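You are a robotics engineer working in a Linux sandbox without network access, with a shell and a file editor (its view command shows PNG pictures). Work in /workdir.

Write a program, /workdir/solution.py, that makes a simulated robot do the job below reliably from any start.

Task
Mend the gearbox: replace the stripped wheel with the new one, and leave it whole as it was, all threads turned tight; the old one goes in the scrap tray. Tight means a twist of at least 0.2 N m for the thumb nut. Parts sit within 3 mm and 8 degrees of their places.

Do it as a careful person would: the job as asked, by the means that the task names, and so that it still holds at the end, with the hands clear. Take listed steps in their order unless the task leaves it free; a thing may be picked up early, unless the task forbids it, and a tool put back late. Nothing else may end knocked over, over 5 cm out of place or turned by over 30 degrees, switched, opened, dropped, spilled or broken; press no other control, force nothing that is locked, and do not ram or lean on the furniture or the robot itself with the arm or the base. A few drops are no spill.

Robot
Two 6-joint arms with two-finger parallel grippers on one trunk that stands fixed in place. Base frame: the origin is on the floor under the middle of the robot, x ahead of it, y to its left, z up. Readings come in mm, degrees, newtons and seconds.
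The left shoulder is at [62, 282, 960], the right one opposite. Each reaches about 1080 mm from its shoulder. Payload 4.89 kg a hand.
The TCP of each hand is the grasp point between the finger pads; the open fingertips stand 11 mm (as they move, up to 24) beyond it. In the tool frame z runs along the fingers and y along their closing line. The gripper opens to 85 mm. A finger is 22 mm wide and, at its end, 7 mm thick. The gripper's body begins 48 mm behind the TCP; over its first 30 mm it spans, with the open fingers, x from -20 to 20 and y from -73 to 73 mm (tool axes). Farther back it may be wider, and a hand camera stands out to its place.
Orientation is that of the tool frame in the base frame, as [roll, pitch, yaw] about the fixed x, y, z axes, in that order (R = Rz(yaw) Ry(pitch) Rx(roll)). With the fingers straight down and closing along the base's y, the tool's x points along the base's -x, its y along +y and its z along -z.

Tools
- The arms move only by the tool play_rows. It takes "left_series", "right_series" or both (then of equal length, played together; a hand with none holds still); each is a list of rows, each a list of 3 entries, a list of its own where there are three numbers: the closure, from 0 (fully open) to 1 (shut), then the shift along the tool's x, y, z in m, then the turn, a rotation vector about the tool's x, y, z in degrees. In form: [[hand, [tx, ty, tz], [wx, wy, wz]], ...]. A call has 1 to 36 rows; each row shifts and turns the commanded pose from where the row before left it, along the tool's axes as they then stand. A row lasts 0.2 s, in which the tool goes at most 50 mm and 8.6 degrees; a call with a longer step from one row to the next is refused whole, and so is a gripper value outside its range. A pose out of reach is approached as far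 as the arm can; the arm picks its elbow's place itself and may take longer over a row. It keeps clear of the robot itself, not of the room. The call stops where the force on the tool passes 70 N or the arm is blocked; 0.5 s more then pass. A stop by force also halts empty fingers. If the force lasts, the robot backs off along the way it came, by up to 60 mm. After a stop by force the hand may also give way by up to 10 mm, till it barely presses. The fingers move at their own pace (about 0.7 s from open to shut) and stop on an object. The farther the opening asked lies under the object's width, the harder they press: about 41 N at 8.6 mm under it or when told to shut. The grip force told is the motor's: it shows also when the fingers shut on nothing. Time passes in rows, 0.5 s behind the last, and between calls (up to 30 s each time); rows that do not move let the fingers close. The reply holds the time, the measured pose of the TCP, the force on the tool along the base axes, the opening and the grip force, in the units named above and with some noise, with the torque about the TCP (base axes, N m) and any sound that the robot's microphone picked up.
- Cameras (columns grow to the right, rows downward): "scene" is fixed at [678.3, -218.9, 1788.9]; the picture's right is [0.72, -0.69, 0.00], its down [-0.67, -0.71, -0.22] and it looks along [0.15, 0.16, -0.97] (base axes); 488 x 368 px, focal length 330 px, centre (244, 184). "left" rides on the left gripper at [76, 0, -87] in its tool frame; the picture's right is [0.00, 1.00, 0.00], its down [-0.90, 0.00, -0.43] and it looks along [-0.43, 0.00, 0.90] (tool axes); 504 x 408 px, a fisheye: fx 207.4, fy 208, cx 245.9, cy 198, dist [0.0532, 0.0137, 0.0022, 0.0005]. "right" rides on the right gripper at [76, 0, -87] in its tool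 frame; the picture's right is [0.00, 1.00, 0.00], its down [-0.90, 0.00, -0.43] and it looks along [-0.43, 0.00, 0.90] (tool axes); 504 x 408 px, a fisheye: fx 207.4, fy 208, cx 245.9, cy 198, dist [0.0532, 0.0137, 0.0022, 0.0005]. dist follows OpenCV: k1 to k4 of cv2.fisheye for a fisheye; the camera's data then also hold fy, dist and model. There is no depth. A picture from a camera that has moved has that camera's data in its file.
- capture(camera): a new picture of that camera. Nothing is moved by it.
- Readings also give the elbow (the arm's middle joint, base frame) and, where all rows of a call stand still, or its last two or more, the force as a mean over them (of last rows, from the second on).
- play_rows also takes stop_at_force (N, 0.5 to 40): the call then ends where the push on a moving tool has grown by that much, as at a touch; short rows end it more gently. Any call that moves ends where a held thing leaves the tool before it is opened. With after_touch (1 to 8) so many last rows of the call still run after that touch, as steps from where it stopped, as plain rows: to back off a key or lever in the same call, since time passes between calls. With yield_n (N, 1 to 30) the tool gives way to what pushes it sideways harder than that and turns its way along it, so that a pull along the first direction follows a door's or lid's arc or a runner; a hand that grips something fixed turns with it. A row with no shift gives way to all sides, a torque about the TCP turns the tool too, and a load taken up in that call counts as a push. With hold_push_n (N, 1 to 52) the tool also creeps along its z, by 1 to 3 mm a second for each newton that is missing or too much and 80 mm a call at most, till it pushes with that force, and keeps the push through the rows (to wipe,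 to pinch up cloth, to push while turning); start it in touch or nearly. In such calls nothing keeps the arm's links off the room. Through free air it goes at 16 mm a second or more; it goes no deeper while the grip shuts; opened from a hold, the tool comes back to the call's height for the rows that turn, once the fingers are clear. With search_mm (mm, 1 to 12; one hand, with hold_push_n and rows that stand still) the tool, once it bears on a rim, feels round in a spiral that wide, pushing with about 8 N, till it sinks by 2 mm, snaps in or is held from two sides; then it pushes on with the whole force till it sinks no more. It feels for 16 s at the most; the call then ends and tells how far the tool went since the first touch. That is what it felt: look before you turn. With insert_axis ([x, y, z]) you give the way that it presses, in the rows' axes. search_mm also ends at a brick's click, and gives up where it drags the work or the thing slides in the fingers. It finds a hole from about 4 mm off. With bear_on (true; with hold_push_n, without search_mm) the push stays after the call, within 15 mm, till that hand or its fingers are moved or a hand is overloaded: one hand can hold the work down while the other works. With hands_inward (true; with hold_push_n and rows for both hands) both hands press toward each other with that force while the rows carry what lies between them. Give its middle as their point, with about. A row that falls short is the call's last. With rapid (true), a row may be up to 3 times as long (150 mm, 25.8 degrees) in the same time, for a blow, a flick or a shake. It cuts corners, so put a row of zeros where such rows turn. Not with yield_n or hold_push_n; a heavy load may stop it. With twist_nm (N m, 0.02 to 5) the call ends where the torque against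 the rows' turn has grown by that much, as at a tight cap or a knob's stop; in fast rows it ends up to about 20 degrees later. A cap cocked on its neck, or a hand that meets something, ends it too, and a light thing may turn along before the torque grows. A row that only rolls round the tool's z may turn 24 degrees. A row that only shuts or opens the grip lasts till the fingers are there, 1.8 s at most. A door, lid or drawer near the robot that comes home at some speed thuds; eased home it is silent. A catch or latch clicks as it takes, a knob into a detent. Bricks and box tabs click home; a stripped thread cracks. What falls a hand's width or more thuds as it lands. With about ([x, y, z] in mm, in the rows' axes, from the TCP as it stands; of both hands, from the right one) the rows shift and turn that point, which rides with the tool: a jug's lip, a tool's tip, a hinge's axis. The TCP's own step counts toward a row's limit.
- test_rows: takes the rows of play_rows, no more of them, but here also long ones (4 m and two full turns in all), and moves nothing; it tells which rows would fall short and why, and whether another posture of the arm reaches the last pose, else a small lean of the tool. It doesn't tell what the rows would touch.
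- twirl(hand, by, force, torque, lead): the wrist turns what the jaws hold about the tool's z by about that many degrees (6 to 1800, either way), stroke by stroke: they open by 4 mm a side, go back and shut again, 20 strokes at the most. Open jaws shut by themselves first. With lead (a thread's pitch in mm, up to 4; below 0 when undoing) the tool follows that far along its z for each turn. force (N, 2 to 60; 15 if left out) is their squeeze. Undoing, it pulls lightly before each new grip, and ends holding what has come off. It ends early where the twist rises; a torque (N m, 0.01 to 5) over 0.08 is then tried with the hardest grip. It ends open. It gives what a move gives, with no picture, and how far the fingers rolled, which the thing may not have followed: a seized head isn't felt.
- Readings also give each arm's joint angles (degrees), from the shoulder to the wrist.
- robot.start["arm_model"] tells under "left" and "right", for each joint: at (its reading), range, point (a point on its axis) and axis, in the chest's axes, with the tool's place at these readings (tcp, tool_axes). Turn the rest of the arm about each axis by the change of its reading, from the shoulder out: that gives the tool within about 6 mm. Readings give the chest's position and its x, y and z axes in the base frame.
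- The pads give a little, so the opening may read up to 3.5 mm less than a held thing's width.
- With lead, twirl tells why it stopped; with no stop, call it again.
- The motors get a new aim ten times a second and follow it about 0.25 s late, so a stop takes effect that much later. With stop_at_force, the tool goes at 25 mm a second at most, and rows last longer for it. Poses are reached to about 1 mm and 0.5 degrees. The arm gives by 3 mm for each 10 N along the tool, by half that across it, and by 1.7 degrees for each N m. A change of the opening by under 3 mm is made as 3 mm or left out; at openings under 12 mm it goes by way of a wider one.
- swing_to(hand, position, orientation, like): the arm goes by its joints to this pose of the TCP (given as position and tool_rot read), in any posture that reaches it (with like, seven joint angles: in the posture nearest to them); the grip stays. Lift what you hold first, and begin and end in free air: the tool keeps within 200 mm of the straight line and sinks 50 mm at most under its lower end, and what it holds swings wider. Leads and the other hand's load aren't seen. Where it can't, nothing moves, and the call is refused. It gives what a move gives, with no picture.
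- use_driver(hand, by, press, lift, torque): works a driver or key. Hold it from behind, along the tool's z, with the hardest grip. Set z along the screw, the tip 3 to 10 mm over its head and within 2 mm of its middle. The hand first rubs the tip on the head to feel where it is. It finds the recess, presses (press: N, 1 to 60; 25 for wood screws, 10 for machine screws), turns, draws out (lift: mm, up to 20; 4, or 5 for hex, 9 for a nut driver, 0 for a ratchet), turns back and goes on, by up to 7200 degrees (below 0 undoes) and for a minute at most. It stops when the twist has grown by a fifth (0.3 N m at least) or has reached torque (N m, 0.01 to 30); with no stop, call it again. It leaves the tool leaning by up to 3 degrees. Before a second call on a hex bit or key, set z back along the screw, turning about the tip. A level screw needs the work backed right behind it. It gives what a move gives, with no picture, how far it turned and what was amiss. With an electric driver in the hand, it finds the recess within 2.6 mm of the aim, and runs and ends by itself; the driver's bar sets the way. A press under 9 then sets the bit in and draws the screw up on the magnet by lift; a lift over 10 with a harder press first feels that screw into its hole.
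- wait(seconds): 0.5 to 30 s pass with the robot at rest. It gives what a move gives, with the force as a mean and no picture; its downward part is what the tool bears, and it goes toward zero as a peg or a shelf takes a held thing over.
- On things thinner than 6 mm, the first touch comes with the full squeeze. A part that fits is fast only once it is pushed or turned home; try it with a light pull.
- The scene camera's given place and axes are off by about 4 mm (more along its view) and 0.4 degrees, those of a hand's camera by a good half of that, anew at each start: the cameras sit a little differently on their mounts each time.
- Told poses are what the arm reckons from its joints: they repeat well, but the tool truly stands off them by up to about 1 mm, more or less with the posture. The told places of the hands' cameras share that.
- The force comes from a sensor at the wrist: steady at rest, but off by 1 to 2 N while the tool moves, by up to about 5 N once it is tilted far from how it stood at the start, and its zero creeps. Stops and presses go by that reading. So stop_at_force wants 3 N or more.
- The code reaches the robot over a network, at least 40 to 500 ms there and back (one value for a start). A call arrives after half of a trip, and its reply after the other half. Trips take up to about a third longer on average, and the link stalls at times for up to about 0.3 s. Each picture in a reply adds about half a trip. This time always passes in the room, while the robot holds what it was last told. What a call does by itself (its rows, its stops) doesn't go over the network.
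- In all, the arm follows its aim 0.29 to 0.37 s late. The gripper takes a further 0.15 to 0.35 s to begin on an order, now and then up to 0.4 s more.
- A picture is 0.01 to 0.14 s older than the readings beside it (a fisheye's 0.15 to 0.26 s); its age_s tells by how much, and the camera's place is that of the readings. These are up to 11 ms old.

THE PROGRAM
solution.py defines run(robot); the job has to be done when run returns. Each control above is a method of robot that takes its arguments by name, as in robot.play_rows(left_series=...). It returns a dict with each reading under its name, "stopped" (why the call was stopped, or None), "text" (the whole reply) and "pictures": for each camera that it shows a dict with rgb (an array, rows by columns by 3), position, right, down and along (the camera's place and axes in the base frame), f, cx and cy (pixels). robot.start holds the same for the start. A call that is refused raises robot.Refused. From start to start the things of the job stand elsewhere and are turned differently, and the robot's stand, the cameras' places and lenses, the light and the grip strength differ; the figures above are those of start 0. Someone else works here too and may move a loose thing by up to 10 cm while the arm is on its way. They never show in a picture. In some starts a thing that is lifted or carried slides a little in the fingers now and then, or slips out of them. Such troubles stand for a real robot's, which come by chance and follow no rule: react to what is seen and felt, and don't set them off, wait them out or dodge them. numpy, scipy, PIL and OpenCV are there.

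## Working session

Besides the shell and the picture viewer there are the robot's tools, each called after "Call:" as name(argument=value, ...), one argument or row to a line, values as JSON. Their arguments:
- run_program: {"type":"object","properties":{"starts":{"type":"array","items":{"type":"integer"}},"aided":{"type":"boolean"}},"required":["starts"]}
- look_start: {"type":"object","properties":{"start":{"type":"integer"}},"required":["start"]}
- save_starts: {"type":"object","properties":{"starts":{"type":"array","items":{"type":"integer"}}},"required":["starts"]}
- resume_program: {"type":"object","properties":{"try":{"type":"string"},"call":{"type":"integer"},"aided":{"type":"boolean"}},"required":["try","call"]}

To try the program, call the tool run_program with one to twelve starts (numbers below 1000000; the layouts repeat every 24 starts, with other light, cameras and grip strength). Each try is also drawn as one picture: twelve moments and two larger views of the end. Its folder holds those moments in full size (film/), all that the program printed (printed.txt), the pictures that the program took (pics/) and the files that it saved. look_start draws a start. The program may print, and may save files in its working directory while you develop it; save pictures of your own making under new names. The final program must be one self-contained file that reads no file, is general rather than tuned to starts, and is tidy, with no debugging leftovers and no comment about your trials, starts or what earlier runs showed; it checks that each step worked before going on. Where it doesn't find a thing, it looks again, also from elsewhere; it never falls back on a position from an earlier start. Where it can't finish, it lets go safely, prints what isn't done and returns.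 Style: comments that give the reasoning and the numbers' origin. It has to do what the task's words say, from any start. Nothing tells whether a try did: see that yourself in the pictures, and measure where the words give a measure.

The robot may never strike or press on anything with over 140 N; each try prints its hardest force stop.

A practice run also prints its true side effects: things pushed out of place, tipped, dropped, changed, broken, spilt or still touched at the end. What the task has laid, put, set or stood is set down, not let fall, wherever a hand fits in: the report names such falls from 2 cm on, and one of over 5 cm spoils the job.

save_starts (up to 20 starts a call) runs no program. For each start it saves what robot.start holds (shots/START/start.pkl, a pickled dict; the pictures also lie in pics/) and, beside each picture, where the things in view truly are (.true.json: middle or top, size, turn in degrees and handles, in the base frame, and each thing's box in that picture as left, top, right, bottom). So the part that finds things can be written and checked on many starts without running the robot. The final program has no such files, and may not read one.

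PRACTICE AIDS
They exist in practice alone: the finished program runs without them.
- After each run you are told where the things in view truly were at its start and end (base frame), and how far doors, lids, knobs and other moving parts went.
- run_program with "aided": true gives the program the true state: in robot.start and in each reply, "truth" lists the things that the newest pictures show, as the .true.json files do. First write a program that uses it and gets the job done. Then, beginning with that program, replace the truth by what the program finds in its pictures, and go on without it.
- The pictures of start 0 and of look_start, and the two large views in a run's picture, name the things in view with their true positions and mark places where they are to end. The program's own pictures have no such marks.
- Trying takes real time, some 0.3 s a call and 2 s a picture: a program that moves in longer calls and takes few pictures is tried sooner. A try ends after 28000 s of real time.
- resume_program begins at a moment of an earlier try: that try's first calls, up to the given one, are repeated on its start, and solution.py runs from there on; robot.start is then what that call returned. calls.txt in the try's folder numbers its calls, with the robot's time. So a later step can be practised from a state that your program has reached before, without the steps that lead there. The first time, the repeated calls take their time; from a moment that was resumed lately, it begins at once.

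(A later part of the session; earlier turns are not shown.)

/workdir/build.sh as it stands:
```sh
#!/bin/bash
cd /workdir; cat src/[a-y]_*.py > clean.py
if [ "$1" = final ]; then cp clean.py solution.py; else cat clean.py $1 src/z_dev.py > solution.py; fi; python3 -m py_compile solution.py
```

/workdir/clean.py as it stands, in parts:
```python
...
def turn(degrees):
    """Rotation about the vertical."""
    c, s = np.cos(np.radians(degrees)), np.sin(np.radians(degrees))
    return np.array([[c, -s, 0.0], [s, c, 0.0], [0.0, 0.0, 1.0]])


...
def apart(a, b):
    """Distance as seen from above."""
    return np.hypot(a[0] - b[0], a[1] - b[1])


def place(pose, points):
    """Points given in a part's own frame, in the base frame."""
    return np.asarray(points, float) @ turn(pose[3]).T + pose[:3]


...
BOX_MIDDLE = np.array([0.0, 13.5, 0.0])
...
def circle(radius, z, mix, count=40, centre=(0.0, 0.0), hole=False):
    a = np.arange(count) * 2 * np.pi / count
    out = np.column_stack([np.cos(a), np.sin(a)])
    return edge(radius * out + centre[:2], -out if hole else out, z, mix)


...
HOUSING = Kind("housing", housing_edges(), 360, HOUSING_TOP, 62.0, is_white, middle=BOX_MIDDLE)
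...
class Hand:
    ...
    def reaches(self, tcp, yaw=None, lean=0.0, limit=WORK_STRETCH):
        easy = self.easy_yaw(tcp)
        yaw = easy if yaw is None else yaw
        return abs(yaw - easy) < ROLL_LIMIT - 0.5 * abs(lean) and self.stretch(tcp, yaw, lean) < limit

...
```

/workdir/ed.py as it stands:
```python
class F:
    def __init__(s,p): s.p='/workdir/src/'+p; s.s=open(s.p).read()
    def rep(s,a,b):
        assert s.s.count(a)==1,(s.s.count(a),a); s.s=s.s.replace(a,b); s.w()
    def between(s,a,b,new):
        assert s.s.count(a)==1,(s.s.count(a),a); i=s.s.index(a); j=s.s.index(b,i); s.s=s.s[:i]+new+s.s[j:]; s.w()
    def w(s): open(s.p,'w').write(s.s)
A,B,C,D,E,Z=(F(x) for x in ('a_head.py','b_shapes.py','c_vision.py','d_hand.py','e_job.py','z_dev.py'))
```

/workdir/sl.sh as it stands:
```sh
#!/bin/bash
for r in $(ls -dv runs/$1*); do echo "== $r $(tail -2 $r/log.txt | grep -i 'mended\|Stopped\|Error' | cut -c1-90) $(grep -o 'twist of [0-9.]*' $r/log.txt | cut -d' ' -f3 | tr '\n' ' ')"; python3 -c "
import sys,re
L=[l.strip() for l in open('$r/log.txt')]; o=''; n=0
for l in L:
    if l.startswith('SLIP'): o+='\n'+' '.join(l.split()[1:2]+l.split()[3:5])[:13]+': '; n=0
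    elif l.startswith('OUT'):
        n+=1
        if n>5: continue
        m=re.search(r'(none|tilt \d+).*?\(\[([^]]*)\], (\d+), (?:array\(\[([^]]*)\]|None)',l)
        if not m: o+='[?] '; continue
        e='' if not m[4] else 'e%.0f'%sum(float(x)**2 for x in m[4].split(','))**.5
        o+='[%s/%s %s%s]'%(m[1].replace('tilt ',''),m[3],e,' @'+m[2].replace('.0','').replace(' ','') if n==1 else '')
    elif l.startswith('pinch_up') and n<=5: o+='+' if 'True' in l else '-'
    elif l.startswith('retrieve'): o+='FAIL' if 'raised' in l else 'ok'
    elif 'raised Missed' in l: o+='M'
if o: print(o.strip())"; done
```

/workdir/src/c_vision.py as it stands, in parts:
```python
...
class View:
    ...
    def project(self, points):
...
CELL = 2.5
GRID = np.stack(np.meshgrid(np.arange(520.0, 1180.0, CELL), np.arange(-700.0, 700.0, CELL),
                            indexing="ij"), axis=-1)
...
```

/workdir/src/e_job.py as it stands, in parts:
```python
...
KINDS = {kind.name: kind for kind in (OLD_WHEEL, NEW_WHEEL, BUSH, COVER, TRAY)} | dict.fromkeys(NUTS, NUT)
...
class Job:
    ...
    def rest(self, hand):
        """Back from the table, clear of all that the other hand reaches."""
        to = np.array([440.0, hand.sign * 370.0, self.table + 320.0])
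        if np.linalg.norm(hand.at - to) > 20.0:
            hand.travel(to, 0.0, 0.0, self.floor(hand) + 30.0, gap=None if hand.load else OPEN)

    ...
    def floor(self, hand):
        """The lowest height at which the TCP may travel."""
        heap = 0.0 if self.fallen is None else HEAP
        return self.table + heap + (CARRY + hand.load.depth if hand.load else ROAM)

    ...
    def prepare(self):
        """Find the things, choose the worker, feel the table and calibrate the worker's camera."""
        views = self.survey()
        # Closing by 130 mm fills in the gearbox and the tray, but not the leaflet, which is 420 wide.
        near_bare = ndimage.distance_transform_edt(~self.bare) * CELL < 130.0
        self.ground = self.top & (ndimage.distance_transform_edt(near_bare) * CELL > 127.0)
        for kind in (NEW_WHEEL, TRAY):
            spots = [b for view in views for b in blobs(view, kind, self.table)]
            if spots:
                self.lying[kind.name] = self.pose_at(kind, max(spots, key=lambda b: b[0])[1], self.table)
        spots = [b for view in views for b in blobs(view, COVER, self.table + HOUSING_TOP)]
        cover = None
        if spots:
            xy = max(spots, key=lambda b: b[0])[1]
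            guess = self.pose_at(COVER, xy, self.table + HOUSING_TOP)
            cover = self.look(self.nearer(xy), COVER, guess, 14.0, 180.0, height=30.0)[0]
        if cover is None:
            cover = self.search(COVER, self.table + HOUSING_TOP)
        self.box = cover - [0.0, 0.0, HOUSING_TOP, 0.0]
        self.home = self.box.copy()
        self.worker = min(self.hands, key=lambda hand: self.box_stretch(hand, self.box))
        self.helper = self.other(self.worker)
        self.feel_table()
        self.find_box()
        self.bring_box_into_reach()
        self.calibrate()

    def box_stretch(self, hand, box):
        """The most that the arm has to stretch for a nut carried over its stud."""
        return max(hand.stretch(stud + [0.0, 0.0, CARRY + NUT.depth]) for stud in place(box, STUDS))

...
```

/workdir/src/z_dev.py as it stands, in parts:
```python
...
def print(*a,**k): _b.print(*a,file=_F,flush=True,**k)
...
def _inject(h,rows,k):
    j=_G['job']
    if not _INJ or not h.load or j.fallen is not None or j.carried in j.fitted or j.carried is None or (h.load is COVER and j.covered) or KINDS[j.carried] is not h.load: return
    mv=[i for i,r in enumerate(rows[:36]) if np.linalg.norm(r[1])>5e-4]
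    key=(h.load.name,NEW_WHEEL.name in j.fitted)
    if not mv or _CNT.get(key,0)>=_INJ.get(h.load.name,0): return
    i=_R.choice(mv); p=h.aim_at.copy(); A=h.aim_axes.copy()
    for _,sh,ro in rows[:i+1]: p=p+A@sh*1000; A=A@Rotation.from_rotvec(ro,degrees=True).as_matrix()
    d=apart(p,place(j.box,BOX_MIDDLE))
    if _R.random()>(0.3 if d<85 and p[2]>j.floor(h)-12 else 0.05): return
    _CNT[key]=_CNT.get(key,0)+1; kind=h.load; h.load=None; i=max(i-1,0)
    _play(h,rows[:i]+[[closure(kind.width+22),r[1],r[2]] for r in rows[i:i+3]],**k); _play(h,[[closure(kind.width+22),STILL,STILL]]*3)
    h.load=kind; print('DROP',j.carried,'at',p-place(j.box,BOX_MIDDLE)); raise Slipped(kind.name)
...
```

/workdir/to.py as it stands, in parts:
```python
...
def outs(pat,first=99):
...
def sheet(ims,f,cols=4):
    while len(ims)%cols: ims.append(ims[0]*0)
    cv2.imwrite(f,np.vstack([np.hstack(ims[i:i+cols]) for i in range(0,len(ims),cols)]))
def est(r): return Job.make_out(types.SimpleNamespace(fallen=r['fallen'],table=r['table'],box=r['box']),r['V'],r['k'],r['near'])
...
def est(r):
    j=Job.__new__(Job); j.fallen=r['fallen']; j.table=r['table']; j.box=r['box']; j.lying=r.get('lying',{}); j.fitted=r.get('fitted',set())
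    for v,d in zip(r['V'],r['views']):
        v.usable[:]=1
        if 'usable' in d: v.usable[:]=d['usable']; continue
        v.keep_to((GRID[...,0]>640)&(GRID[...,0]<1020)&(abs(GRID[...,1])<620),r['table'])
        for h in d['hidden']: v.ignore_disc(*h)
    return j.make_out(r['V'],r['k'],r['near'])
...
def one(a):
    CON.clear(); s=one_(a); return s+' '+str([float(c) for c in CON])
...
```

```bash
cd /workdir && python3 -c "
import cv2,numpy as np
ims=[cv2.imread('runs/028_start%d/ground.png'%k) for k in (2,4,6,12,13,17)]
print(ims[0].shape)
cv2.imwrite('g.png',np.vstack([np.hstack(ims[i:i+2]) for i in (0,2,4)]))"
```

```text
(264, 560, 3)
```

View /workdir/g.png

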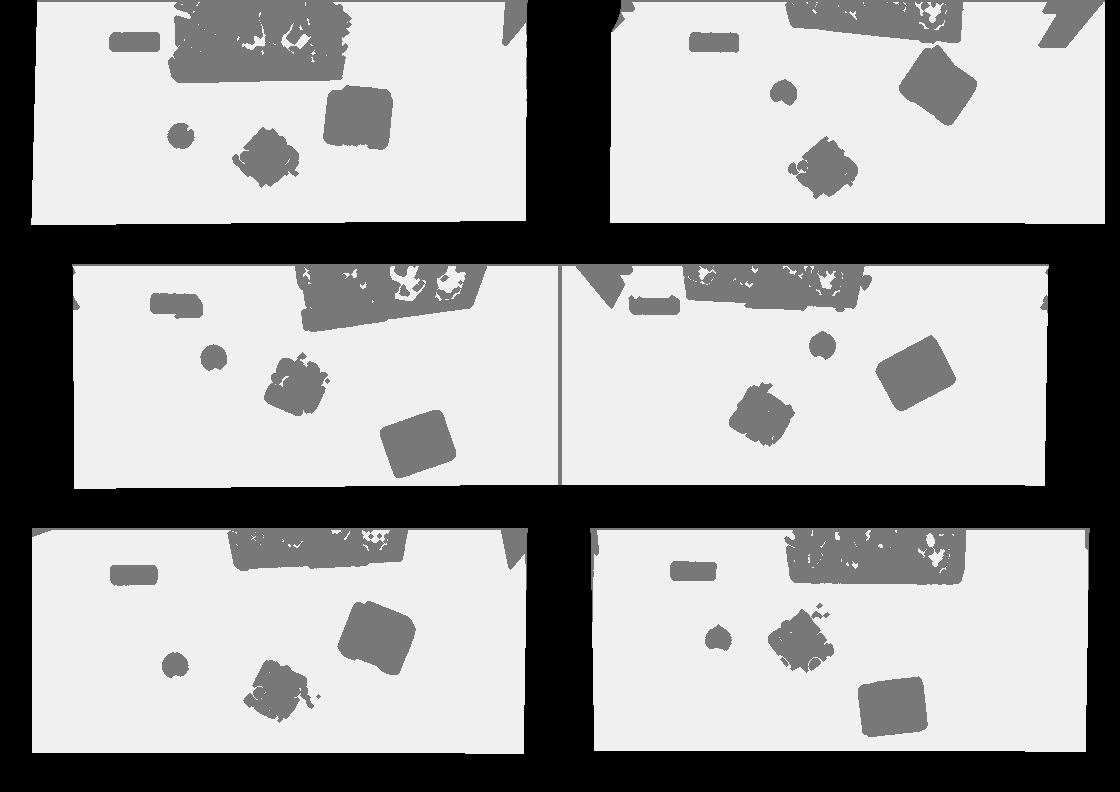

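```bash
cd /workdir && cp -r src src_v28 && python3 - <<'EOF'
from ed import *
E.rep('''        # Closing by 130 mm fills in the gearbox and the tray, but not the leaflet, which is 420 wide.
        near_bare = ndimage.distance_transform_edt(~self.bare) * CELL < 130.0
        self.ground = self.top & (ndimage.distance_transform_edt(near_bare) * CELL > 127.0)
''','')
E.rep('''        self.home = self.box.copy()
        self.worker = min(''','''        self.home = self.box.copy()
        self.map_ground()
        self.worker = min(''')
E.rep('''    def box_stretch(self, hand, box):''','''    def map_ground(self):
        """The table without the leaflet, whose grey prints look like bare patches of their own."""
        patches = ndimage.label(self.bare)[0]
        self.ground = ndimage.binary_fill_holes(patches == np.bincount(patches[self.bare]).argmax())
        # A thing that touches the leaflet leaves a bay in the bare table instead of a hole.
        for kind, pose in [(HOUSING, self.box), *((KINDS[name], pose) for name, pose in self.lying.items())]:
            self.ground |= np.linalg.norm(GRID - place(pose, kind.middle)[:2], axis=-1) < 1.2 * kind.radius

    def box_stretch(self, hand, box):''')
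E.rep('''        """Back from the table, clear of all that the other hand reaches."""
        to = np.array([440.0, hand.sign * 370.0, self.table + 320.0])
''','''        """Back from the table, clear of all that the other hand reaches; a held part stays over
        the table's near corner."""
        x, y, z = (700.0, 440.0, 200.0) if hand.load else (440.0, 370.0, 320.0)
        to = np.array([x, hand.sign * y, self.table + z])
''')
EOF
echo "INJECT={'new wheel':3}" > inj2.py; ./build.sh inj2.py; python3 lint.py | tail -3; grep -n "self.top is None" -B3 -A8 src/e_job.py | head -30
```

```text
no attr set()
never used set()
long []
82-            views.append(self.picture(hand))
83-            self.rest(hand)
84-        views.append(View(self.robot.capture(camera="scene")["pictures"]["scene"], self.table))
85:        if self.top is None:
86-            self.top = table_top(views, self.table)
87-        # A tall thing hides the table behind it from one camera only, so pool the views.
88-        votes = np.zeros(self.top.shape)
89-        for view in views:
90-            colours, seen = from_above(view, self.table)
91-            votes += seen * np.where(is_table(colours), 1.0, -0.9)
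92-        self.bare = ndimage.binary_closing(votes > 0, iterations=2) & self.top     # specks are grain
93-        return views
```

```bash
cd /workdir && python3 - <<'EOF'
from ed import *
Z.rep("(0.3 if d<85 and p[2]>j.floor(h)-12 else 0.05)","(0.3 if d<85 and p[2]>j.floor(h)-12 else 0.05)*globals().get('BOOST',1)")
EOF
echo "INJECT={'new wheel':2}; BOOST=2" > inj2.py; ./build.sh inj2.py
```

```text
(no output)
```

Call:
run_program(
  starts=[2,5,6,8,10,12,13,19],
  aided=true,
)

```text
start 2: the program ran to its end; ended at 1369 s after 661 calls; force stops 0; side effects: none; picture: runs/029_start2/film.png
truly, at the start (base frame, mm): gear housing middle [771.0, 29.0, 765.0], turned -133.0 degrees; worm shaft middle [770.0, -11.0, 758.0], turned -133.0 degrees; new wheel middle [826.0, 238.0, 763.0], turned -167.0 degrees; bronze bush middle [761.0, 38.0, 777.0], turned -133.0 degrees; gear cover middle [771.0, 29.0, 781.0], turned -133.0 degrees; thumb nut middle [765.0, 95.0, 784.0], turned -133.0 degrees; thumb nut middle [704.0, 31.0, 784.0], turned -133.0 degrees; thumb nut middle [806.0, -5.0, 784.0], turned -133.0 degrees; stripped wheel middle [761.0, 38.0, 766.0], turned -133.0 degrees; scrap tray top [870.0, -195.0, 744.0], turned -96.0 degrees; scrap tray middle [870.0, -195.0, 755.0], turned -96.0 degrees
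truly, at the end (base frame, mm): gear housing middle [772.0, 28.0, 765.0], turned -134.0 degrees; worm shaft middle [770.0, -11.0, 758.0], turned -134.0 degrees; new wheel middle [763.0, 38.0, 766.0], turned -135.0 degrees; bronze bush middle [762.0, 37.0, 777.0], turned -134.0 degrees; gear cover middle [772.0, 28.0, 781.0], turned -135.0 degrees; thumb nut middle [767.0, 94.0, 784.0], turned 1.0 degrees; thumb nut middle [706.0, 31.0, 784.0], turned -4.0 degrees; thumb nut middle [807.0, -7.0, 784.0], turned -3.0 degrees; stripped wheel middle [871.0, -196.0, 767.0], turned -133.0 degrees; scrap tray top [870.0, -195.0, 744.0], turned -96.0 degrees

start 5: the program ran to its end; ended at 1564 s after 752 calls; force stops 0; side effects: none; picture: runs/029_start5/film.png
truly, at the start (base frame, mm): gear housing middle [867.0, -52.0, 765.0], turned -83.0 degrees; worm shaft middle [897.0, -78.0, 758.0], turned -83.0 degrees; new wheel middle [870.0, 159.0, 763.0], turned 177.0 degrees; gear cover middle [867.0, -52.0, 781.0], turned -83.0 degrees; thumb nut middle [813.0, -14.0, 784.0], turned -83.0 degrees; thumb nut middle [824.0, -102.0, 784.0], turned -83.0 degrees; thumb nut middle [916.0, -46.0, 784.0], turned -83.0 degrees; stripped wheel middle [854.0, -54.0, 766.0], turned -83.0 degrees; scrap tray top [870.0, -267.0, 744.0], turned -103.0 degrees; scrap tray middle [870.0, -267.0, 755.0], turned -103.0 degrees
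truly, at the end (base frame, mm): gear housing middle [870.0, -54.0, 765.0], turned -83.0 degrees; worm shaft middle [901.0, -80.0, 758.0], turned -83.0 degrees; new wheel middle [857.0, -56.0, 766.0], turned -82.0 degrees; gear cover middle [870.0, -54.0, 781.0], turned -83.0 degrees; thumb nut middle [816.0, -17.0, 784.0], turned 30.0 degrees; thumb nut middle [827.0, -104.0, 784.0], turned 28.0 degrees; thumb nut middle [919.0, -48.0, 784.0], turned 33.0 degrees; stripped wheel middle [869.0, -267.0, 767.0], turned -98.0 degrees; scrap tray top [870.0, -267.0, 744.0], turned -103.0 degrees

start 6: the program ran to its end; ended at 798 s after 361 calls; force stops 0; side effects: none; picture: runs/029_start6/film.png
truly, at the start (base frame, mm): gear housing middle [846.0, -46.0, 765.0], turned -24.0 degrees; worm shaft middle [884.0, -34.0, 758.0], turned -24.0 degrees; new wheel middle [924.0, 155.0, 763.0], turned 99.0 degrees; bronze bush middle [841.0, -58.0, 777.0], turned -24.0 degrees; gear cover middle [846.0, -46.0, 781.0], turned -24.0 degrees; thumb nut middle [786.0, -73.0, 784.0], turned -24.0 degrees; thumb nut middle [866.0, -109.0, 784.0], turned -24.0 degrees; thumb nut middle [866.0, -1.0, 784.0], turned -24.0 degrees; stripped wheel middle [841.0, -58.0, 766.0], turned -24.0 degrees; scrap tray top [719.0, -342.0, 744.0], turned -71.0 degrees; scrap tray middle [719.0, -342.0, 755.0], turned -71.0 degrees
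truly, at the end (base frame, mm): gear housing middle [836.0, -50.0, 765.0], turned -24.0 degrees; worm shaft middle [874.0, -38.0, 758.0], turned -24.0 degrees; new wheel middle [830.0, -63.0, 766.0], turned -144.0 degrees; bronze bush middle [754.0, -146.0, 750.0], turned -24.0 degrees; gear cover middle [736.0, 89.0, 750.0], turned -24.0 degrees; thumb nut middle [810.0, -170.0, 747.0], turned 119.0 degrees; thumb nut middle [714.0, -26.0, 747.0], turned 136.0 degrees; thumb nut middle [720.0, -95.0, 747.0], turned 125.0 degrees; stripped wheel middle [720.0, -342.0, 767.0], turned -45.0 degrees; scrap tray top [719.0, -342.0, 744.0], turned -71.0 degrees; scrap tray middle [719.0, -342.0, 755.0], turned -71.0 degrees

start 8: the program ran to its end; ended at 1612 s after 847 calls; force stops 0; side effects: none; picture: runs/029_start8/film.png
truly, at the start (base frame, mm): gear housing middle [854.0, -17.0, 765.0], turned -145.0 degrees; worm shaft middle [845.0, -55.0, 758.0], turned -145.0 degrees; new wheel middle [764.0, 138.0, 763.0], turned -101.0 degrees; bronze bush middle [846.0, -6.0, 777.0], turned -145.0 degrees; gear cover middle [854.0, -17.0, 781.0], turned -145.0 degrees; thumb nut middle [861.0, 49.0, 784.0], turned -145.0 degrees; thumb nut middle [789.0, -2.0, 784.0], turned -145.0 degrees; thumb nut middle [883.0, -57.0, 784.0], turned -145.0 degrees; stripped wheel middle [846.0, -6.0, 766.0], turned -145.0 degrees; scrap tray top [908.0, -246.0, 744.0], turned -71.0 degrees
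truly, at the end (base frame, mm): gear housing middle [853.0, -20.0, 765.0], turned -145.0 degrees; worm shaft middle [844.0, -59.0, 758.0], turned -145.0 degrees; new wheel middle [845.0, -9.0, 766.0], turned -145.0 degrees; bronze bush middle [845.0, -9.0, 777.0], turned -99.0 degrees; gear cover middle [853.0, -20.0, 781.0], turned -145.0 degrees; thumb nut middle [860.0, 46.0, 784.0], turned -66.0 degrees; thumb nut middle [788.0, -5.0, 784.0], turned 32.0 degrees; thumb nut middle [881.0, -60.0, 784.0], turned -59.0 degrees; stripped wheel middle [908.0, -246.0, 767.0], turned -159.0 degrees; scrap tray top [908.0, -246.0, 744.0], turned -71.0 degrees

start 10: the program ran to its end; ended at 1345 s after 633 calls; force stops 0; side effects: none; picture: runs/029_start10/film.png
truly, at the start (base frame, mm): gear housing middle [764.0, 140.0, 765.0], turned -102.0 degrees; worm shaft middle [783.0, 106.0, 758.0], turned -102.0 degrees; new wheel middle [915.0, 73.0, 763.0], turned -150.0 degrees; bronze bush middle [751.0, 143.0, 777.0], turned -102.0 degrees; gear cover middle [764.0, 140.0, 781.0], turned -102.0 degrees; thumb nut middle [725.0, 194.0, 784.0], turned -102.0 degrees; thumb nut middle [706.0, 108.0, 784.0], turned -102.0 degrees; thumb nut middle [812.0, 130.0, 784.0], turned -102.0 degrees; stripped wheel middle [751.0, 143.0, 766.0], turned -102.0 degrees; scrap tray top [815.0, -159.0, 744.0], turned -96.0 degrees; scrap tray middle [815.0, -159.0, 755.0], turned -96.0 degrees
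truly, at the end (base frame, mm): gear housing middle [765.0, 141.0, 765.0], turned -103.0 degrees; worm shaft middle [784.0, 107.0, 758.0], turned -103.0 degrees; new wheel middle [752.0, 144.0, 766.0], turned 77.0 degrees; bronze bush middle [752.0, 144.0, 777.0], turned -103.0 degrees; gear cover middle [766.0, 141.0, 781.0], turned -104.0 degrees; thumb nut middle [728.0, 196.0, 784.0], turned 30.0 degrees; thumb nut middle [707.0, 110.0, 784.0], turned 22.0 degrees; thumb nut middle [814.0, 130.0, 784.0], turned 25.0 degrees; stripped wheel middle [815.0, -159.0, 767.0], turned -123.0 degrees; scrap tray top [815.0, -159.0, 744.0], turned -96.0 degrees

start 12: the program ran to its end; ended at 1047 s after 545 calls; force stops 0; side effects: none; picture: runs/029_start12/film.png
truly, at the start (base frame, mm): gear housing middle [783.0, 190.0, 765.0], turned -31.0 degrees; worm shaft middle [822.0, 198.0, 758.0], turned -31.0 degrees; new wheel middle [960.0, 43.0, 763.0], turned -15.0 degrees; bronze bush middle [776.0, 178.0, 777.0], turned -31.0 degrees; gear cover middle [783.0, 190.0, 781.0], turned -31.0 degrees; thumb nut middle [720.0, 170.0, 784.0], turned -31.0 degrees; thumb nut middle [795.0, 125.0, 784.0], turned -31.0 degrees; thumb nut middle [808.0, 232.0, 784.0], turned -31.0 degrees; stripped wheel middle [776.0, 178.0, 766.0], turned -31.0 degrees; scrap tray top [894.0, -185.0, 744.0], turned -62.0 degrees
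truly, at the end (base frame, mm): gear housing middle [783.0, 190.0, 765.0], turned -31.0 degrees; worm shaft middle [822.0, 198.0, 758.0], turned -31.0 degrees; new wheel middle [960.0, 43.0, 763.0], turned -15.0 degrees; bronze bush middle [695.0, 100.0, 750.0], turned 83.0 degrees; gear cover middle [815.0, 20.0, 750.0], turned -31.0 degrees; thumb nut middle [850.0, 295.0, 747.0], turned 130.0 degrees; thumb nut middle [680.0, 260.0, 747.0], turned 131.0 degrees; thumb nut middle [746.0, 310.0, 747.0], turned 126.0 degrees; stripped wheel middle [894.0, -188.0, 767.0], turned 79.0 degrees; scrap tray top [894.0, -185.0, 744.0], turned -62.0 degrees

start 13: the program ran to its end; ended at 1271 s after 662 calls; force stops 0; side effects: none; picture: runs/029_start13/film.png
truly, at the start (base frame, mm): gear housing middle [763.0, -2.0, 765.0], turned -117.0 degrees; worm shaft middle [773.0, -40.0, 758.0], turned -117.0 degrees; new wheel middle [831.0, 246.0, 763.0], turned -160.0 degrees; bronze bush middle [751.0, 4.0, 777.0], turned -117.0 degrees; gear cover middle [763.0, -2.0, 781.0], turned -117.0 degrees; thumb nut middle [739.0, 60.0, 784.0], turned -117.0 degrees; thumb nut middle [699.0, -19.0, 784.0], turned -117.0 degrees; thumb nut middle [807.0, -25.0, 784.0], turned -117.0 degrees; stripped wheel middle [751.0, 4.0, 766.0], turned -117.0 degrees; scrap tray top [897.0, -246.0, 744.0], turned -112.0 degrees; scrap tray middle [897.0, -246.0, 755.0], turned -112.0 degrees
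truly, at the end (base frame, mm): gear housing middle [762.0, 0.0, 765.0], turned -118.0 degrees; worm shaft middle [772.0, -39.0, 758.0], turned -118.0 degrees; new wheel middle [750.0, 6.0, 766.0], turned -118.0 degrees; bronze bush middle [750.0, 6.0, 777.0], turned -117.0 degrees; gear cover middle [762.0, 0.0, 781.0], turned -118.0 degrees; thumb nut middle [738.0, 62.0, 784.0], turned 0.0 degrees; thumb nut middle [697.0, -16.0, 784.0], turned 20.0 degrees; thumb nut middle [805.0, -23.0, 784.0], turned 4.0 degrees; stripped wheel middle [897.0, -246.0, 767.0], turned -117.0 degrees; scrap tray top [897.0, -246.0, 744.0], turned -112.0 degrees

start 19: the program ran to its end; ended at 1188 s after 552 calls; force stops 0; side effects: none; picture: runs/029_start19/film.png
truly, at the start (base frame, mm): gear housing middle [858.0, 74.0, 765.0], turned -94.0 degrees; worm shaft middle [883.0, 43.0, 758.0], turned -94.0 degrees; new wheel middle [806.0, 216.0, 763.0], turned 43.0 degrees; bronze bush middle [845.0, 75.0, 777.0], turned -94.0 degrees; gear cover middle [858.0, 74.0, 781.0], turned -94.0 degrees; thumb nut middle [812.0, 121.0, 784.0], turned -94.0 degrees; thumb nut middle [806.0, 33.0, 784.0], turned -94.0 degrees; thumb nut middle [908.0, 71.0, 784.0], turned -94.0 degrees; stripped wheel middle [845.0, 75.0, 766.0], turned -94.0 degrees; scrap tray top [825.0, -152.0, 744.0], turned -109.0 degrees; scrap tray middle [825.0, -152.0, 755.0], turned -109.0 degrees
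truly, at the end (base frame, mm): gear housing middle [847.0, 76.0, 765.0], turned -95.0 degrees; worm shaft middle [872.0, 45.0, 758.0], turned -95.0 degrees; new wheel middle [834.0, 77.0, 766.0], turned 85.0 degrees; bronze bush middle [834.0, 77.0, 777.0], turned -64.0 degrees; gear cover middle [847.0, 76.0, 781.0], turned -95.0 degrees; thumb nut middle [802.0, 124.0, 784.0], turned -17.0 degrees; thumb nut middle [795.0, 36.0, 784.0], turned 71.0 degrees; thumb nut middle [897.0, 72.0, 784.0], turned 60.0 degrees; stripped wheel middle [824.0, -151.0, 767.0], turned -109.0 degrees; scrap tray top [825.0, -152.0, 744.0], turned -109.0 degrees
```

```bash
cd /workdir && ./sl.sh 029; for k in 6 12; do echo; tail -22 runs/029_start$k/log.txt | cut -c1-210; done
```

```text
== runs/029_start2 The gearbox is mended. 0.32 0.34 0.32 
== runs/029_start5 The gearbox is mended. 0.35 0.31 0.30 
589 new wheel: [0/0 e2 @670,205,764]ok
639 new wheel: [136/133 e1 @676,266,763][135/133 e1]-[136/133 e2]-[135/133 e2]-[135/133 e2]+ok
== runs/029_start6 Stopped, as the fallen new wheel cannot be picked up. Not done: put in the new wheel; put  
608 new wheel: [13/0 e5 @913,32,763]ok
703 new wheel: [0/41 e32 @836,-34,790]-[123/0 e195][99/0 e196]FAIL
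== runs/029_start8 The gearbox is mended. 0.39 0.36 0.33 
455 bush r: [0/0 e1 @672,39,750]ok
531 new wheel: [0/34 e24 @825,-19,777][0/34 e47]-[0/33 e47]-[0/33 e47]-[0/0 e45]-ok
758 new wheel: [135/133 e2 @713,158,763]
789 new wheel: -FAIL[134/133 e1 @727,154,763]+[94/90 e1]+
882 new wheel: FAIL[0/0 e0 @789,-273,763][0/0 e0]ok
936 new wheel: [0/0 e1 @789,-273,764]ok
== runs/029_start10 The gearbox is mended. 0.35 0.37 0.38 
586 new wheel: [138/133 e2 @931,108,763][137/133 e2]+[0/0 e0]ok
== runs/029_start12 Stopped, as the fallen new wheel cannot be picked up. Not done: put in the new wheel; put  
426 bush l: [0/0 e1 @776,178,777]+[0/0 e1]ok
517 stripped : [0/0 e2 @848,45,769][0/0 e2]+[0/0 e2]ok
668 new wheel: [122/0 e133 @960,43,763][16/0 e9][122/0 e134][0/0 e252]-[0/0 e228]-FAIL
== runs/029_start13 The gearbox is mended. 0.33 0.31 0.33 
511 new wheel: [0/0 e11 @831,247,763]ok
568 new wheel: [0/0 e2 @700,169,764]ok
== runs/029_start19 The gearbox is mended. 0.32 0.29 0.38 

DROP new wheel at [ -4.91  -1.66 115.03]
  SLIP 703 #319 new wheel r [831.  -61.4 855.5] y41.3 l-0.0 F[0.57 0.1  0.29] T0.01 gap44.8
     [([836.0, -34.0, 790.0], 41), ([836.0, -34.0, 790.0], 41)]
  seat703 raised Slipped('new wheel')
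The new wheel slipped out of the fingers.
  OUT 719 #330 new wheel 4 tilt 0 az 0 low 12.0 ([836.0, -34.0, 790.0], 41, array([ -7.12, -27.47, -14.32]))
   !719 #331 test_rows every row is in reach
  feel_to 732 #334 to 783.4 {'step': 3.0} True r [833.1 -67.3 793.2] y-60.0 l-45.1 F[-2.6 -1.   2.1] T-0.25 gap74.4
  pinch_up 740 #338 False tcp [832.32 -67.42 783.36] yaw -60 lean -45 w 60 r [831.8 -67.4 862.3] y-60.0 l-45.0 F[-2.8 -1.1  1.6] T-0.27 gap74.8
   !742 #339 play_rows right hand out of reach, approached as far as the arm can: row 4 (row 4: joint 3 at its end (1 is at the shoulder); short by 11.0 mm and 6.0 degrees)
   fit760 #349 new wheel [1007.97 -102.86  742.14  133.26] q0.00 err [177.97 -39.86] dz 0.1 yaw -82.7 tilt 0
   fit760 #349 new wheel [1007.97 -102.86  742.14  133.26] q0.00 err [177.97 -39.86] dz 0.1 yaw -82.7 tilt 0
   fit760 #349 new wheel [1009.72  -94.06  742.14  205.82] q0.16 err [179.72 -31.06] dz 0.1 yaw -10.2 tilt 0
   fit760 #349 new wheel [1037.97  -84.86  742.14  144.46] q0.00 err [207.97 -21.86] dz 0.1 yaw -71.5 tilt 0
  OUT 760 #349 new wheel 4 tilt 123 az -39 low 0.1 ([830.0, -63.0, 766.0], 0, array([193.57, -24.26,  -0.36]))
   fit780 #357 new wheel [1023.9   -71.08  745.82  127.08] q0.00 err [193.9   -8.08] dz 3.8 yaw -88.9 tilt 0
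   fit780 #357 new wheel [1038.43  -79.16  745.82  121.26] q0.00 err [208.43 -16.16] dz 3.8 yaw 85.3 tilt 0
   fit780 #357 new wheel [1033.77  -81.84  745.82  233.21] q0.17 err [203.77 -18.84] dz 3.8 yaw 17.2 tilt 0
   fit780 #357 new wheel [1008.61  -92.75  745.82  187.65] q0.12 err [178.61 -29.75] dz 3.8 yaw -28.4 tilt 0
  OUT 780 #357 new wheel 4 tilt 99 az -58 low -0.5 ([830.0, -63.0, 766.0], 0, array([195.1 , -20.08,   3.32]))
  retrieve780 raised Unfinished('the fallen new wheel cannot be picked up')
Stopped, as the fallen new wheel cannot be picked up. Not done: put in the new wheel; put on the bush; put on the cover; run down thumb nut 1; run down thumb nut 2; run down thumb nut 3; tighten thumb nut 1; ti

  pinch_up 853 #438 False tcp [769.53 177.54 801.91] yaw 0 lean 15 w 22 l [769.9 177.4 861. ] y0.0 l15.0 F[ 0.4 -0.4  0.1] T0.00 gap36.0
  OUT 863 #446 new wheel 4 tilt 0 az 0 low 4.5 ([960.0, 43.0, 763.0], 0, array([-209.61,  139.54,    4.11]))
  feel_to 874 #450 to 798.5 {'step': 3.0} False l [743.8 186.3 799.1] y-30.3 l34.9 F[1.4 0.  0.9] T-0.06 gap36.4
  pinch_up 880 #453 False tcp [743.37 186.59 798.47] yaw -30 lean 35 w 22 l [744.2 186.5 861.3] y-30.3 l34.9 F[1.  0.1 1. ] T-0.07 gap36.0
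  OUT 890 #461 new wheel 4 tilt 0 az 0 low 7.0 ([960.0, 43.0, 763.0], 0, array([-187.11,  134.54,    6.61]))
  feel_to 901 #465 to 801.0 {'step': 3.0} False l [765.2 177.5 801.8] y0.1 l35.1 F[1.3 0.1 2.6] T-0.02 gap36.4
  pinch_up 906 #468 False tcp [764.79 177.54 800.97] yaw 0 lean 35 w 22 l [765.2 177.7 861.2] y0.1 l35.1 F[ 1.3 -0.6  2.1] T0.02 gap36.0
  OUT 916 #476 new wheel 4 none ([960.0, 43.0, 763.0], 0, None)
  OUT 930 #484 new wheel 4 tilt 0 az 0 low 4.5 ([960.0, 43.0, 763.0], 0, array([-209.61,  139.54,    4.11]))
  feel_to 942 #489 to 799.6 {'step': 3.0} False l [750.2 182.8 799.3] y-150.1 l-0.0 F[-0.8 -0.8 -0.2] T-0.02 gap36.4
  pinch_up 948 #492 False tcp [750.39 182.54 799.58] yaw -150 lean 0 w 22 l [750.1 182.5 861.1] y-150.1 l-0.0 F[-0.4  0.1  0.2] T-0.02 gap36.0
  OUT 960 #501 new wheel 4 tilt 0 az 0 low 4.5 ([960.0, 43.0, 763.0], 0, array([-184.61,  134.54,    4.11]))
  feel_to 972 #505 to 798.5 {'step': 3.0} False l [771.8 170.8 799. ] y60.3 l35.0 F[ 1.3 -1.2  2.7] T0.11 gap36.4
  pinch_up 977 #508 False tcp [771.34 170.53 798.47] yaw 60 lean 35 w 22 l [772.1 171.6 861.7] y60.3 l34.9 F[ 1.  -1.5  2.5] T0.10 gap36.0
  OUT 988 #516 new wheel 4 tilt 0 az 0 low 2.0 ([960.0, 43.0, 763.0], 0, array([-177.11,  132.04,    1.61]))
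  feel_to 1002 #520 to 796.3 {'step': 3.0} False l [779.7 182.  796.7] y120.1 l-30.1 F[-0.3  0.1  0.8] T0.00 gap36.0
  pinch_up 1007 #523 False tcp [779.45 181.   796.31] yaw 120 lean -30 w 22 l [779.8 182.2 860.7] y120.1 l-30.0 F[-0.3 -0.2 -0.4] T0.01 gap36.0
  OUT 1020 #531 new wheel 4 tilt 0 az 0 low 2.0 ([960.0, 43.0, 763.0], 0, array([-209.61,  139.54,    1.61]))
  feel_to 1031 #536 to 797.1 {'step': 3.0} True l [750.9 183.4 802.5] y-60.1 l0.1 F[-0.3 -0.2 -0.2] T-0.02 gap36.4
  pinch_up 1038 #540 False tcp [750.39 182.54 797.08] yaw -60 lean 0 w 22 l [751.1 182.7 861.5] y-60.1 l0.1 F[-0.8 -0.4 -0.2] T-0.03 gap36.0
  retrieve1038 raised Unfinished('the fallen new wheel cannot be picked up')
Stopped, as the fallen new wheel cannot be picked up. Not done: put in the new wheel; put on the bush; put on the cover; run down thumb nut 1; run down thumb nut 2; run down thumb nut 3; tighten thumb nut 1; ti
```

```bash
cd /workdir && for k in 8 12; do echo == $k; grep -n "SLIP\|DROP" -B2 runs/029_start$k/log.txt | cut -c1-170; cat runs/029_start$k/printed.txt | tail -5 | cut -c1-300; done; python3 -c "
import cv2,numpy as np
ims=[cv2.imread('runs/029_start%d/ground.png'%k) for k in (6,12)]
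cv2.imwrite('g.png',np.hstack(ims))"
```

```text
== 8
103-  feel_to 452 #220 to 827.6 {'force': 9.0, 'step': 3.0} False r [819.6 -18.8 827.1] y18.9 l-0.0 F[-0.4 -0.8 -1.4] T-0.01 gap29.7
104-   !455 #222 play_rows stopped in row 7 (right hand): the held thing left the tool; the commanded pose is now the measured one
105:  SLIP 455 #222 bush r [669.4  40.3 831.2] y18.9 l0.1 F[ 0.3  0.3 -0.1] T0.00 gap0.0
--
146-  measure_held 521 #268 HELD [-0.04 -0.11  0.   -0.3 ]
147-  feel_to 524 #269 to 824.7 {'force': 9.0, 'step': 3.0} False r [764.9 138.1 824.9] y51.1 l0.1 F[-0.5 -0.4 -1.2] T0.00 gap21.6
148:DROP new wheel at [ 44.48 -24.24 114.98]
149:  SLIP 531 #273 new wheel r [884.1 -75.8 854.5] y-42.1 l-0.1 F[-0.44 -0.3  -0.3 ] T0.02 gap44.4
--
197-  feel_to 757 #400 to 824.2 {'force': 9.0, 'step': 3.0} False r [689.7 106.2 823.9] y-14.5 l0.1 F[-0.5 -0.8 -1.6] T0.00 gap22.0
198-   !758 #401 play_rows stopped in row 2 (right hand): the held thing left the tool; the commanded pose is now the measured one
199:  SLIP 758 #401 new wheel r [689.9 105.9 854.7] y-14.5 l-0.3 F[-1.   0.  -0.2] T-0.02 gap0.0
--
208-   !788 #419 play_rows stopped in row 12 (right hand): the held thing left the tool; the commanded pose is now the measured one
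209-  feel_to 788 #419 to 815.0 {'force': 9.0, 'step': 3.0, 'yield_n': 2.0} True r [710.4 152.6 811.4] y-120.4 l-0.3 F[-0.6 -0.6  6.6] T-0.01 gap39.2
210:  SLIP 789 #420 new wheel r [709.9 152.9 808.2] y-120.4 l-0.3 F[ 0.1 -0.9  1.6] T0.02 gap0.0
--
234-  pinch_up 877 #460 True tcp [ 780.57 -371.38  787.14] yaw 90 lean 35 w 60 r [ 780.9 -372.2  818. ] y90.4 l34.9 F[ 2.2 -0.3  0. ] T0.22 gap61.6
235-   !879 #462 play_rows stopped in row 4 (right hand): the held thing left the tool; the commanded pose is now the measured one
236:  SLIP 882 #463 new wheel r [ 779.4 -362.6  886.6] y90.1 l-45.0 F[-2.2 -1.4 -2.2] T0.22 gap0.0
--
273-   fit934 #490 new wheel [ 789.4  -272.95  739.26   94.27] q0.94 err [0.4  0.05] dz -0.7 yaw 0.3 tilt 0
274-  measure_held 934 #490 HELD [ 0.04 -0.03  0.   -0.06]
275:DROP new wheel at [ -38.59 -243.15   60.37]
276:  SLIP 936 #492 new wheel r [ 789.3 -272.7  802. ] y29.6 l0.1 F[-0.51 -0.68 -0.29] T-0.01 gap44.4
== 12
96-  measure_held 424 #211 HELD [0.64 0.24 0.   0.  ]
97-   !426 #212 play_rows stopped in row 8 (left hand): the held thing left the tool; the commanded pose is now the measured one
98:  SLIP 426 #212 bush l [775.8 178.7 816.2] y-8.5 l0.1 F[ 0.1 -0.2 -0.2] T-0.02 gap0.0
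--
142-  feel_to 514 #260 to 827.1 {'force': 9.0, 'step': 3.0} False r [774.  176.6 827.6] y31.6 l9.7 F[0.3 0.3 0.3] T-0.04 gap21.6
143-   !517 #262 play_rows stopped in row 8 (right hand): the held thing left the tool; the commanded pose is now the measured one
144:  SLIP 517 #262 stripped wheel r [887.1 -30.5 878.5] y31.6 l9.8 F[ 0.3 -0.4  1.3] T-0.01 gap0.0
--
211-   fit664 #345 new wheel [960.56  43.65 739.11 -14.75] q0.85 err [0.56 0.65] dz -0.9 yaw 0.2 tilt 0
212-  measure_held 664 #345 HELD [-0.62  0.56  0.   -0.02]
213:DROP new wheel at [ 172.87 -145.64   77.74]
214:  SLIP 668 #347 new wheel l [956.   44.4 820.2] y-14.9 l20.1 F[0.51 0.4  0.97] T-0.05 gap44.4
```

View /workdir/g.png

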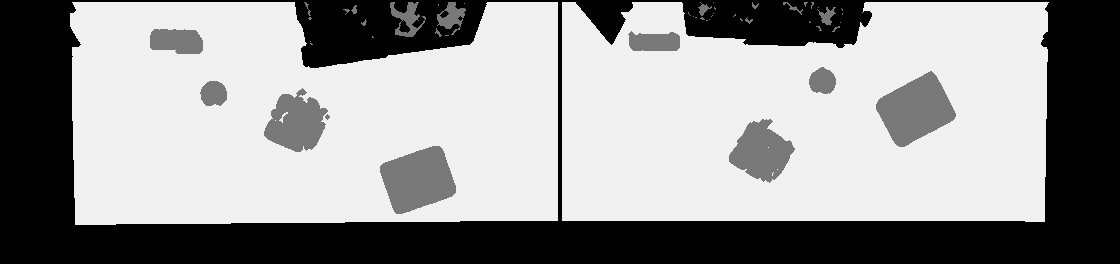

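```bash
cd /workdir && cat > v1.py <<'EOF'
from to import *
import sys
def show(r,extra=()):
    p=est(r); ims=[]
    for v,d in zip(r['V'],r['views']):
        im=v.lens['rgb'][:,:,::-1].copy(); im[d['usable']==0]=im[d['usable']==0]*0.5+np.array([0,0,70])
        if p is not None:
            u,w=v.project(p[0]+p[1]@[0,0,r['k'].drums[-1][1]/2]); cv2.circle(im,(int(u),int(w)),7,(0,255,0),2)
        u,w=v.project(np.array(r['truth'][0]['centre'],float)); cv2.circle(im,(int(u),int(w)),4,(255,0,255),-1)
        ims.append(cv2.resize(im,None,fx=.7,fy=.7,interpolation=cv2.INTER_AREA))
    while len(ims)<4: ims.append(ims[0]*0)
    return ims
if __name__=='__main__':
    ims=[]
    for a in sys.argv[1:]:
        f,i=a.split(':'); r=outs('runs/'+f)[int(i)]; ims+=show(r); print(a,one((i,r)))
    sheet(ims,'g.png')
EOF
OMP_NUM_THREADS=1 python3 v1.py 029_start6:1 029_start6:2 029_start12:4 029_start12:5
```

```text
029_start6:1 1L new wheel z50 tilt 0/41 err [ -7.1 -27.5 -14.3] 5s <<< [0.22]
029_start6:2 2 new wheel z26 tilt 123/0 err [193.6 -24.3  -0.4] 7s <<< [0.25, 0.6]
029_start12:4 4L stripped wheel z24 tilt 0/0 err [ 0.1  0.  -1.8] 5s  [0.85]
029_start12:5 5 new wheel z23 tilt 122/0 err [120.4 -55.9   1.8] 12s <<< [0.84, 0.89, 0.23]
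```

View /workdir/g.png

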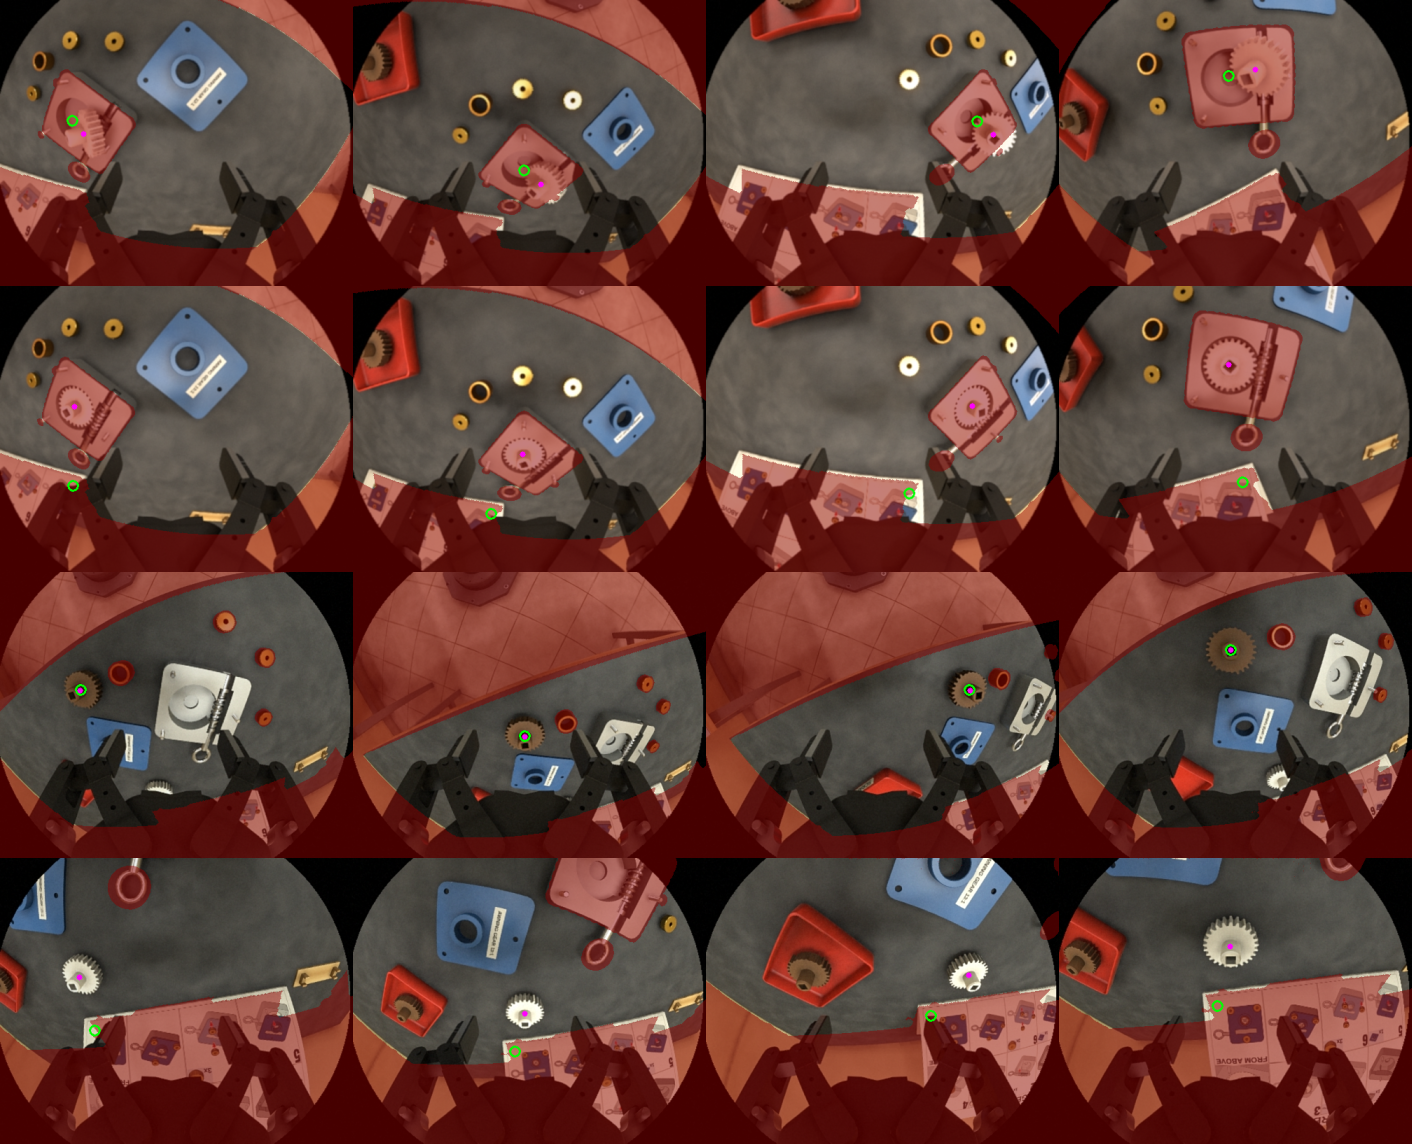

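```bash
cd /workdir && cat > tw.py <<'EOF'
from to import *
R=[r for r in outs('runs/02[1-9]*') if r['kind']=='new wheel' and r['truth']]
on=[r for r in R if apart(r['truth'][0]['centre'],place(r['box'],BOX_MIDDLE))<75]
ab=[r for r in R if apart(r['truth'][0]['centre'],place(r['box'],BOX_MIDDLE))>110 and apart(r['near'],r['box'])<100]
for r in R:
    for v in r['V']: v.usable[:]=1
seen=set(); on2=[]
for r in on:
    k=(tuple(np.round(np.array(r['truth'][0]['centre'])/2)),r['truth'][0]['tilt']//4)
    if k not in seen: seen.add(k); on2.append(r)
print(len(R),len(on),len(on2),len(ab))
for r in on2: print(np.round((np.array(r['truth'][0]['centre'])-r['box'][:3])@turn(r['box'][3])),r['truth'][0]['tilt'],len(r['V']),end='; ')
pickle.dump(([{k:v for k,v in r.items() if k not in 'Vk'} for r in on2],[{k:v for k,v in r.items() if k not in 'Vk'} for r in ab[::3]]),open('wheels.pkl','wb'))
print(on2[0]['truth'][0])
EOF
python3 tw.py; cat mkexp.sh; cat exp.py
```

```text
#!/bin/bash
# mkexp.sh RUN 'extra python' [exp file]
cd /workdir; m=$(grep -o 'mount \[[^]]*\]' runs/$1/log.txt | head -1 | sed 's/mount \[//;s/\]//' | xargs | tr ' ' ','); t=$(grep -o 'table [0-9.]*' runs/$1/log.txt | head -1 | cut -d' ' -f2); w=$(grep -o 'worker [a-z]*' runs/$1/log.txt | head -1 | cut -d' ' -f2)
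(cat exp_common.py; echo "MOUNT=[$m]; TAB=$t; SIDE='$w'; $2"; cat ${3:-exp.py}) > exp_all.py; ./build.sh exp_all.py
def drops(robot,job,names,n,seed):
    h=job.worker; R=_rnd.Random(seed)
    for name in names:
        kind=KINDS[name]
        for i in range(n):
            def drop():
                if name in job.fitted and kind is NUT: job.undo_nut(name)
                if name in job.fitted:
                    job.find_box(); pose=job.box+np.append(PLACES[name],0.0); job.pick_up(name,h,pose,*job.grasp_attitude(h,kind,[pose],pose[3] if kind is COVER else None))
                else: job.fetch(name,lambda p:p[3] if kind is COVER else h.easy_yaw(p[:3]))
            try:
                job.persist(drop,())
                r=R.choice(RADII); at=place(job.box,PLACES[name]*[1,1,0])+r*heading(R.uniform(0,360))
                if kind is NUT and r>5: at=place(job.box,BOX_MIDDLE)+r*heading(R.uniform(0,360))
                h.travel(at_height(at,job.floor(h)+10),None,0.0,job.floor(h)+10); h.go(at_height(at,job.floor(h))); job.fallen=h.held_pose(); h.release(kind.width+20); h.set_gap(SHUT)
                job.fallen[:2]+=R.uniform(0,60)*heading(R.uniform(0,360))[:2]; t=_G['t']
                print('DROP',name,r,at); job.persist(lambda:None,()); print('GOT',name,'%.0f s'%(_G['t']-t))
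                job.find_box(moved_by_me=True)
            except Unfinished as e:
                print('FAIL',name,repr(e)); job.fallen=None
                if h.load: h.release(60)
                break
def run(robot):
    job=setup(robot,SIDE,MOUNT,TAB); drops(robot,job,NAMES,N,SEED); job.leave()bash:  6901 Killed                     python3 tw.py
```

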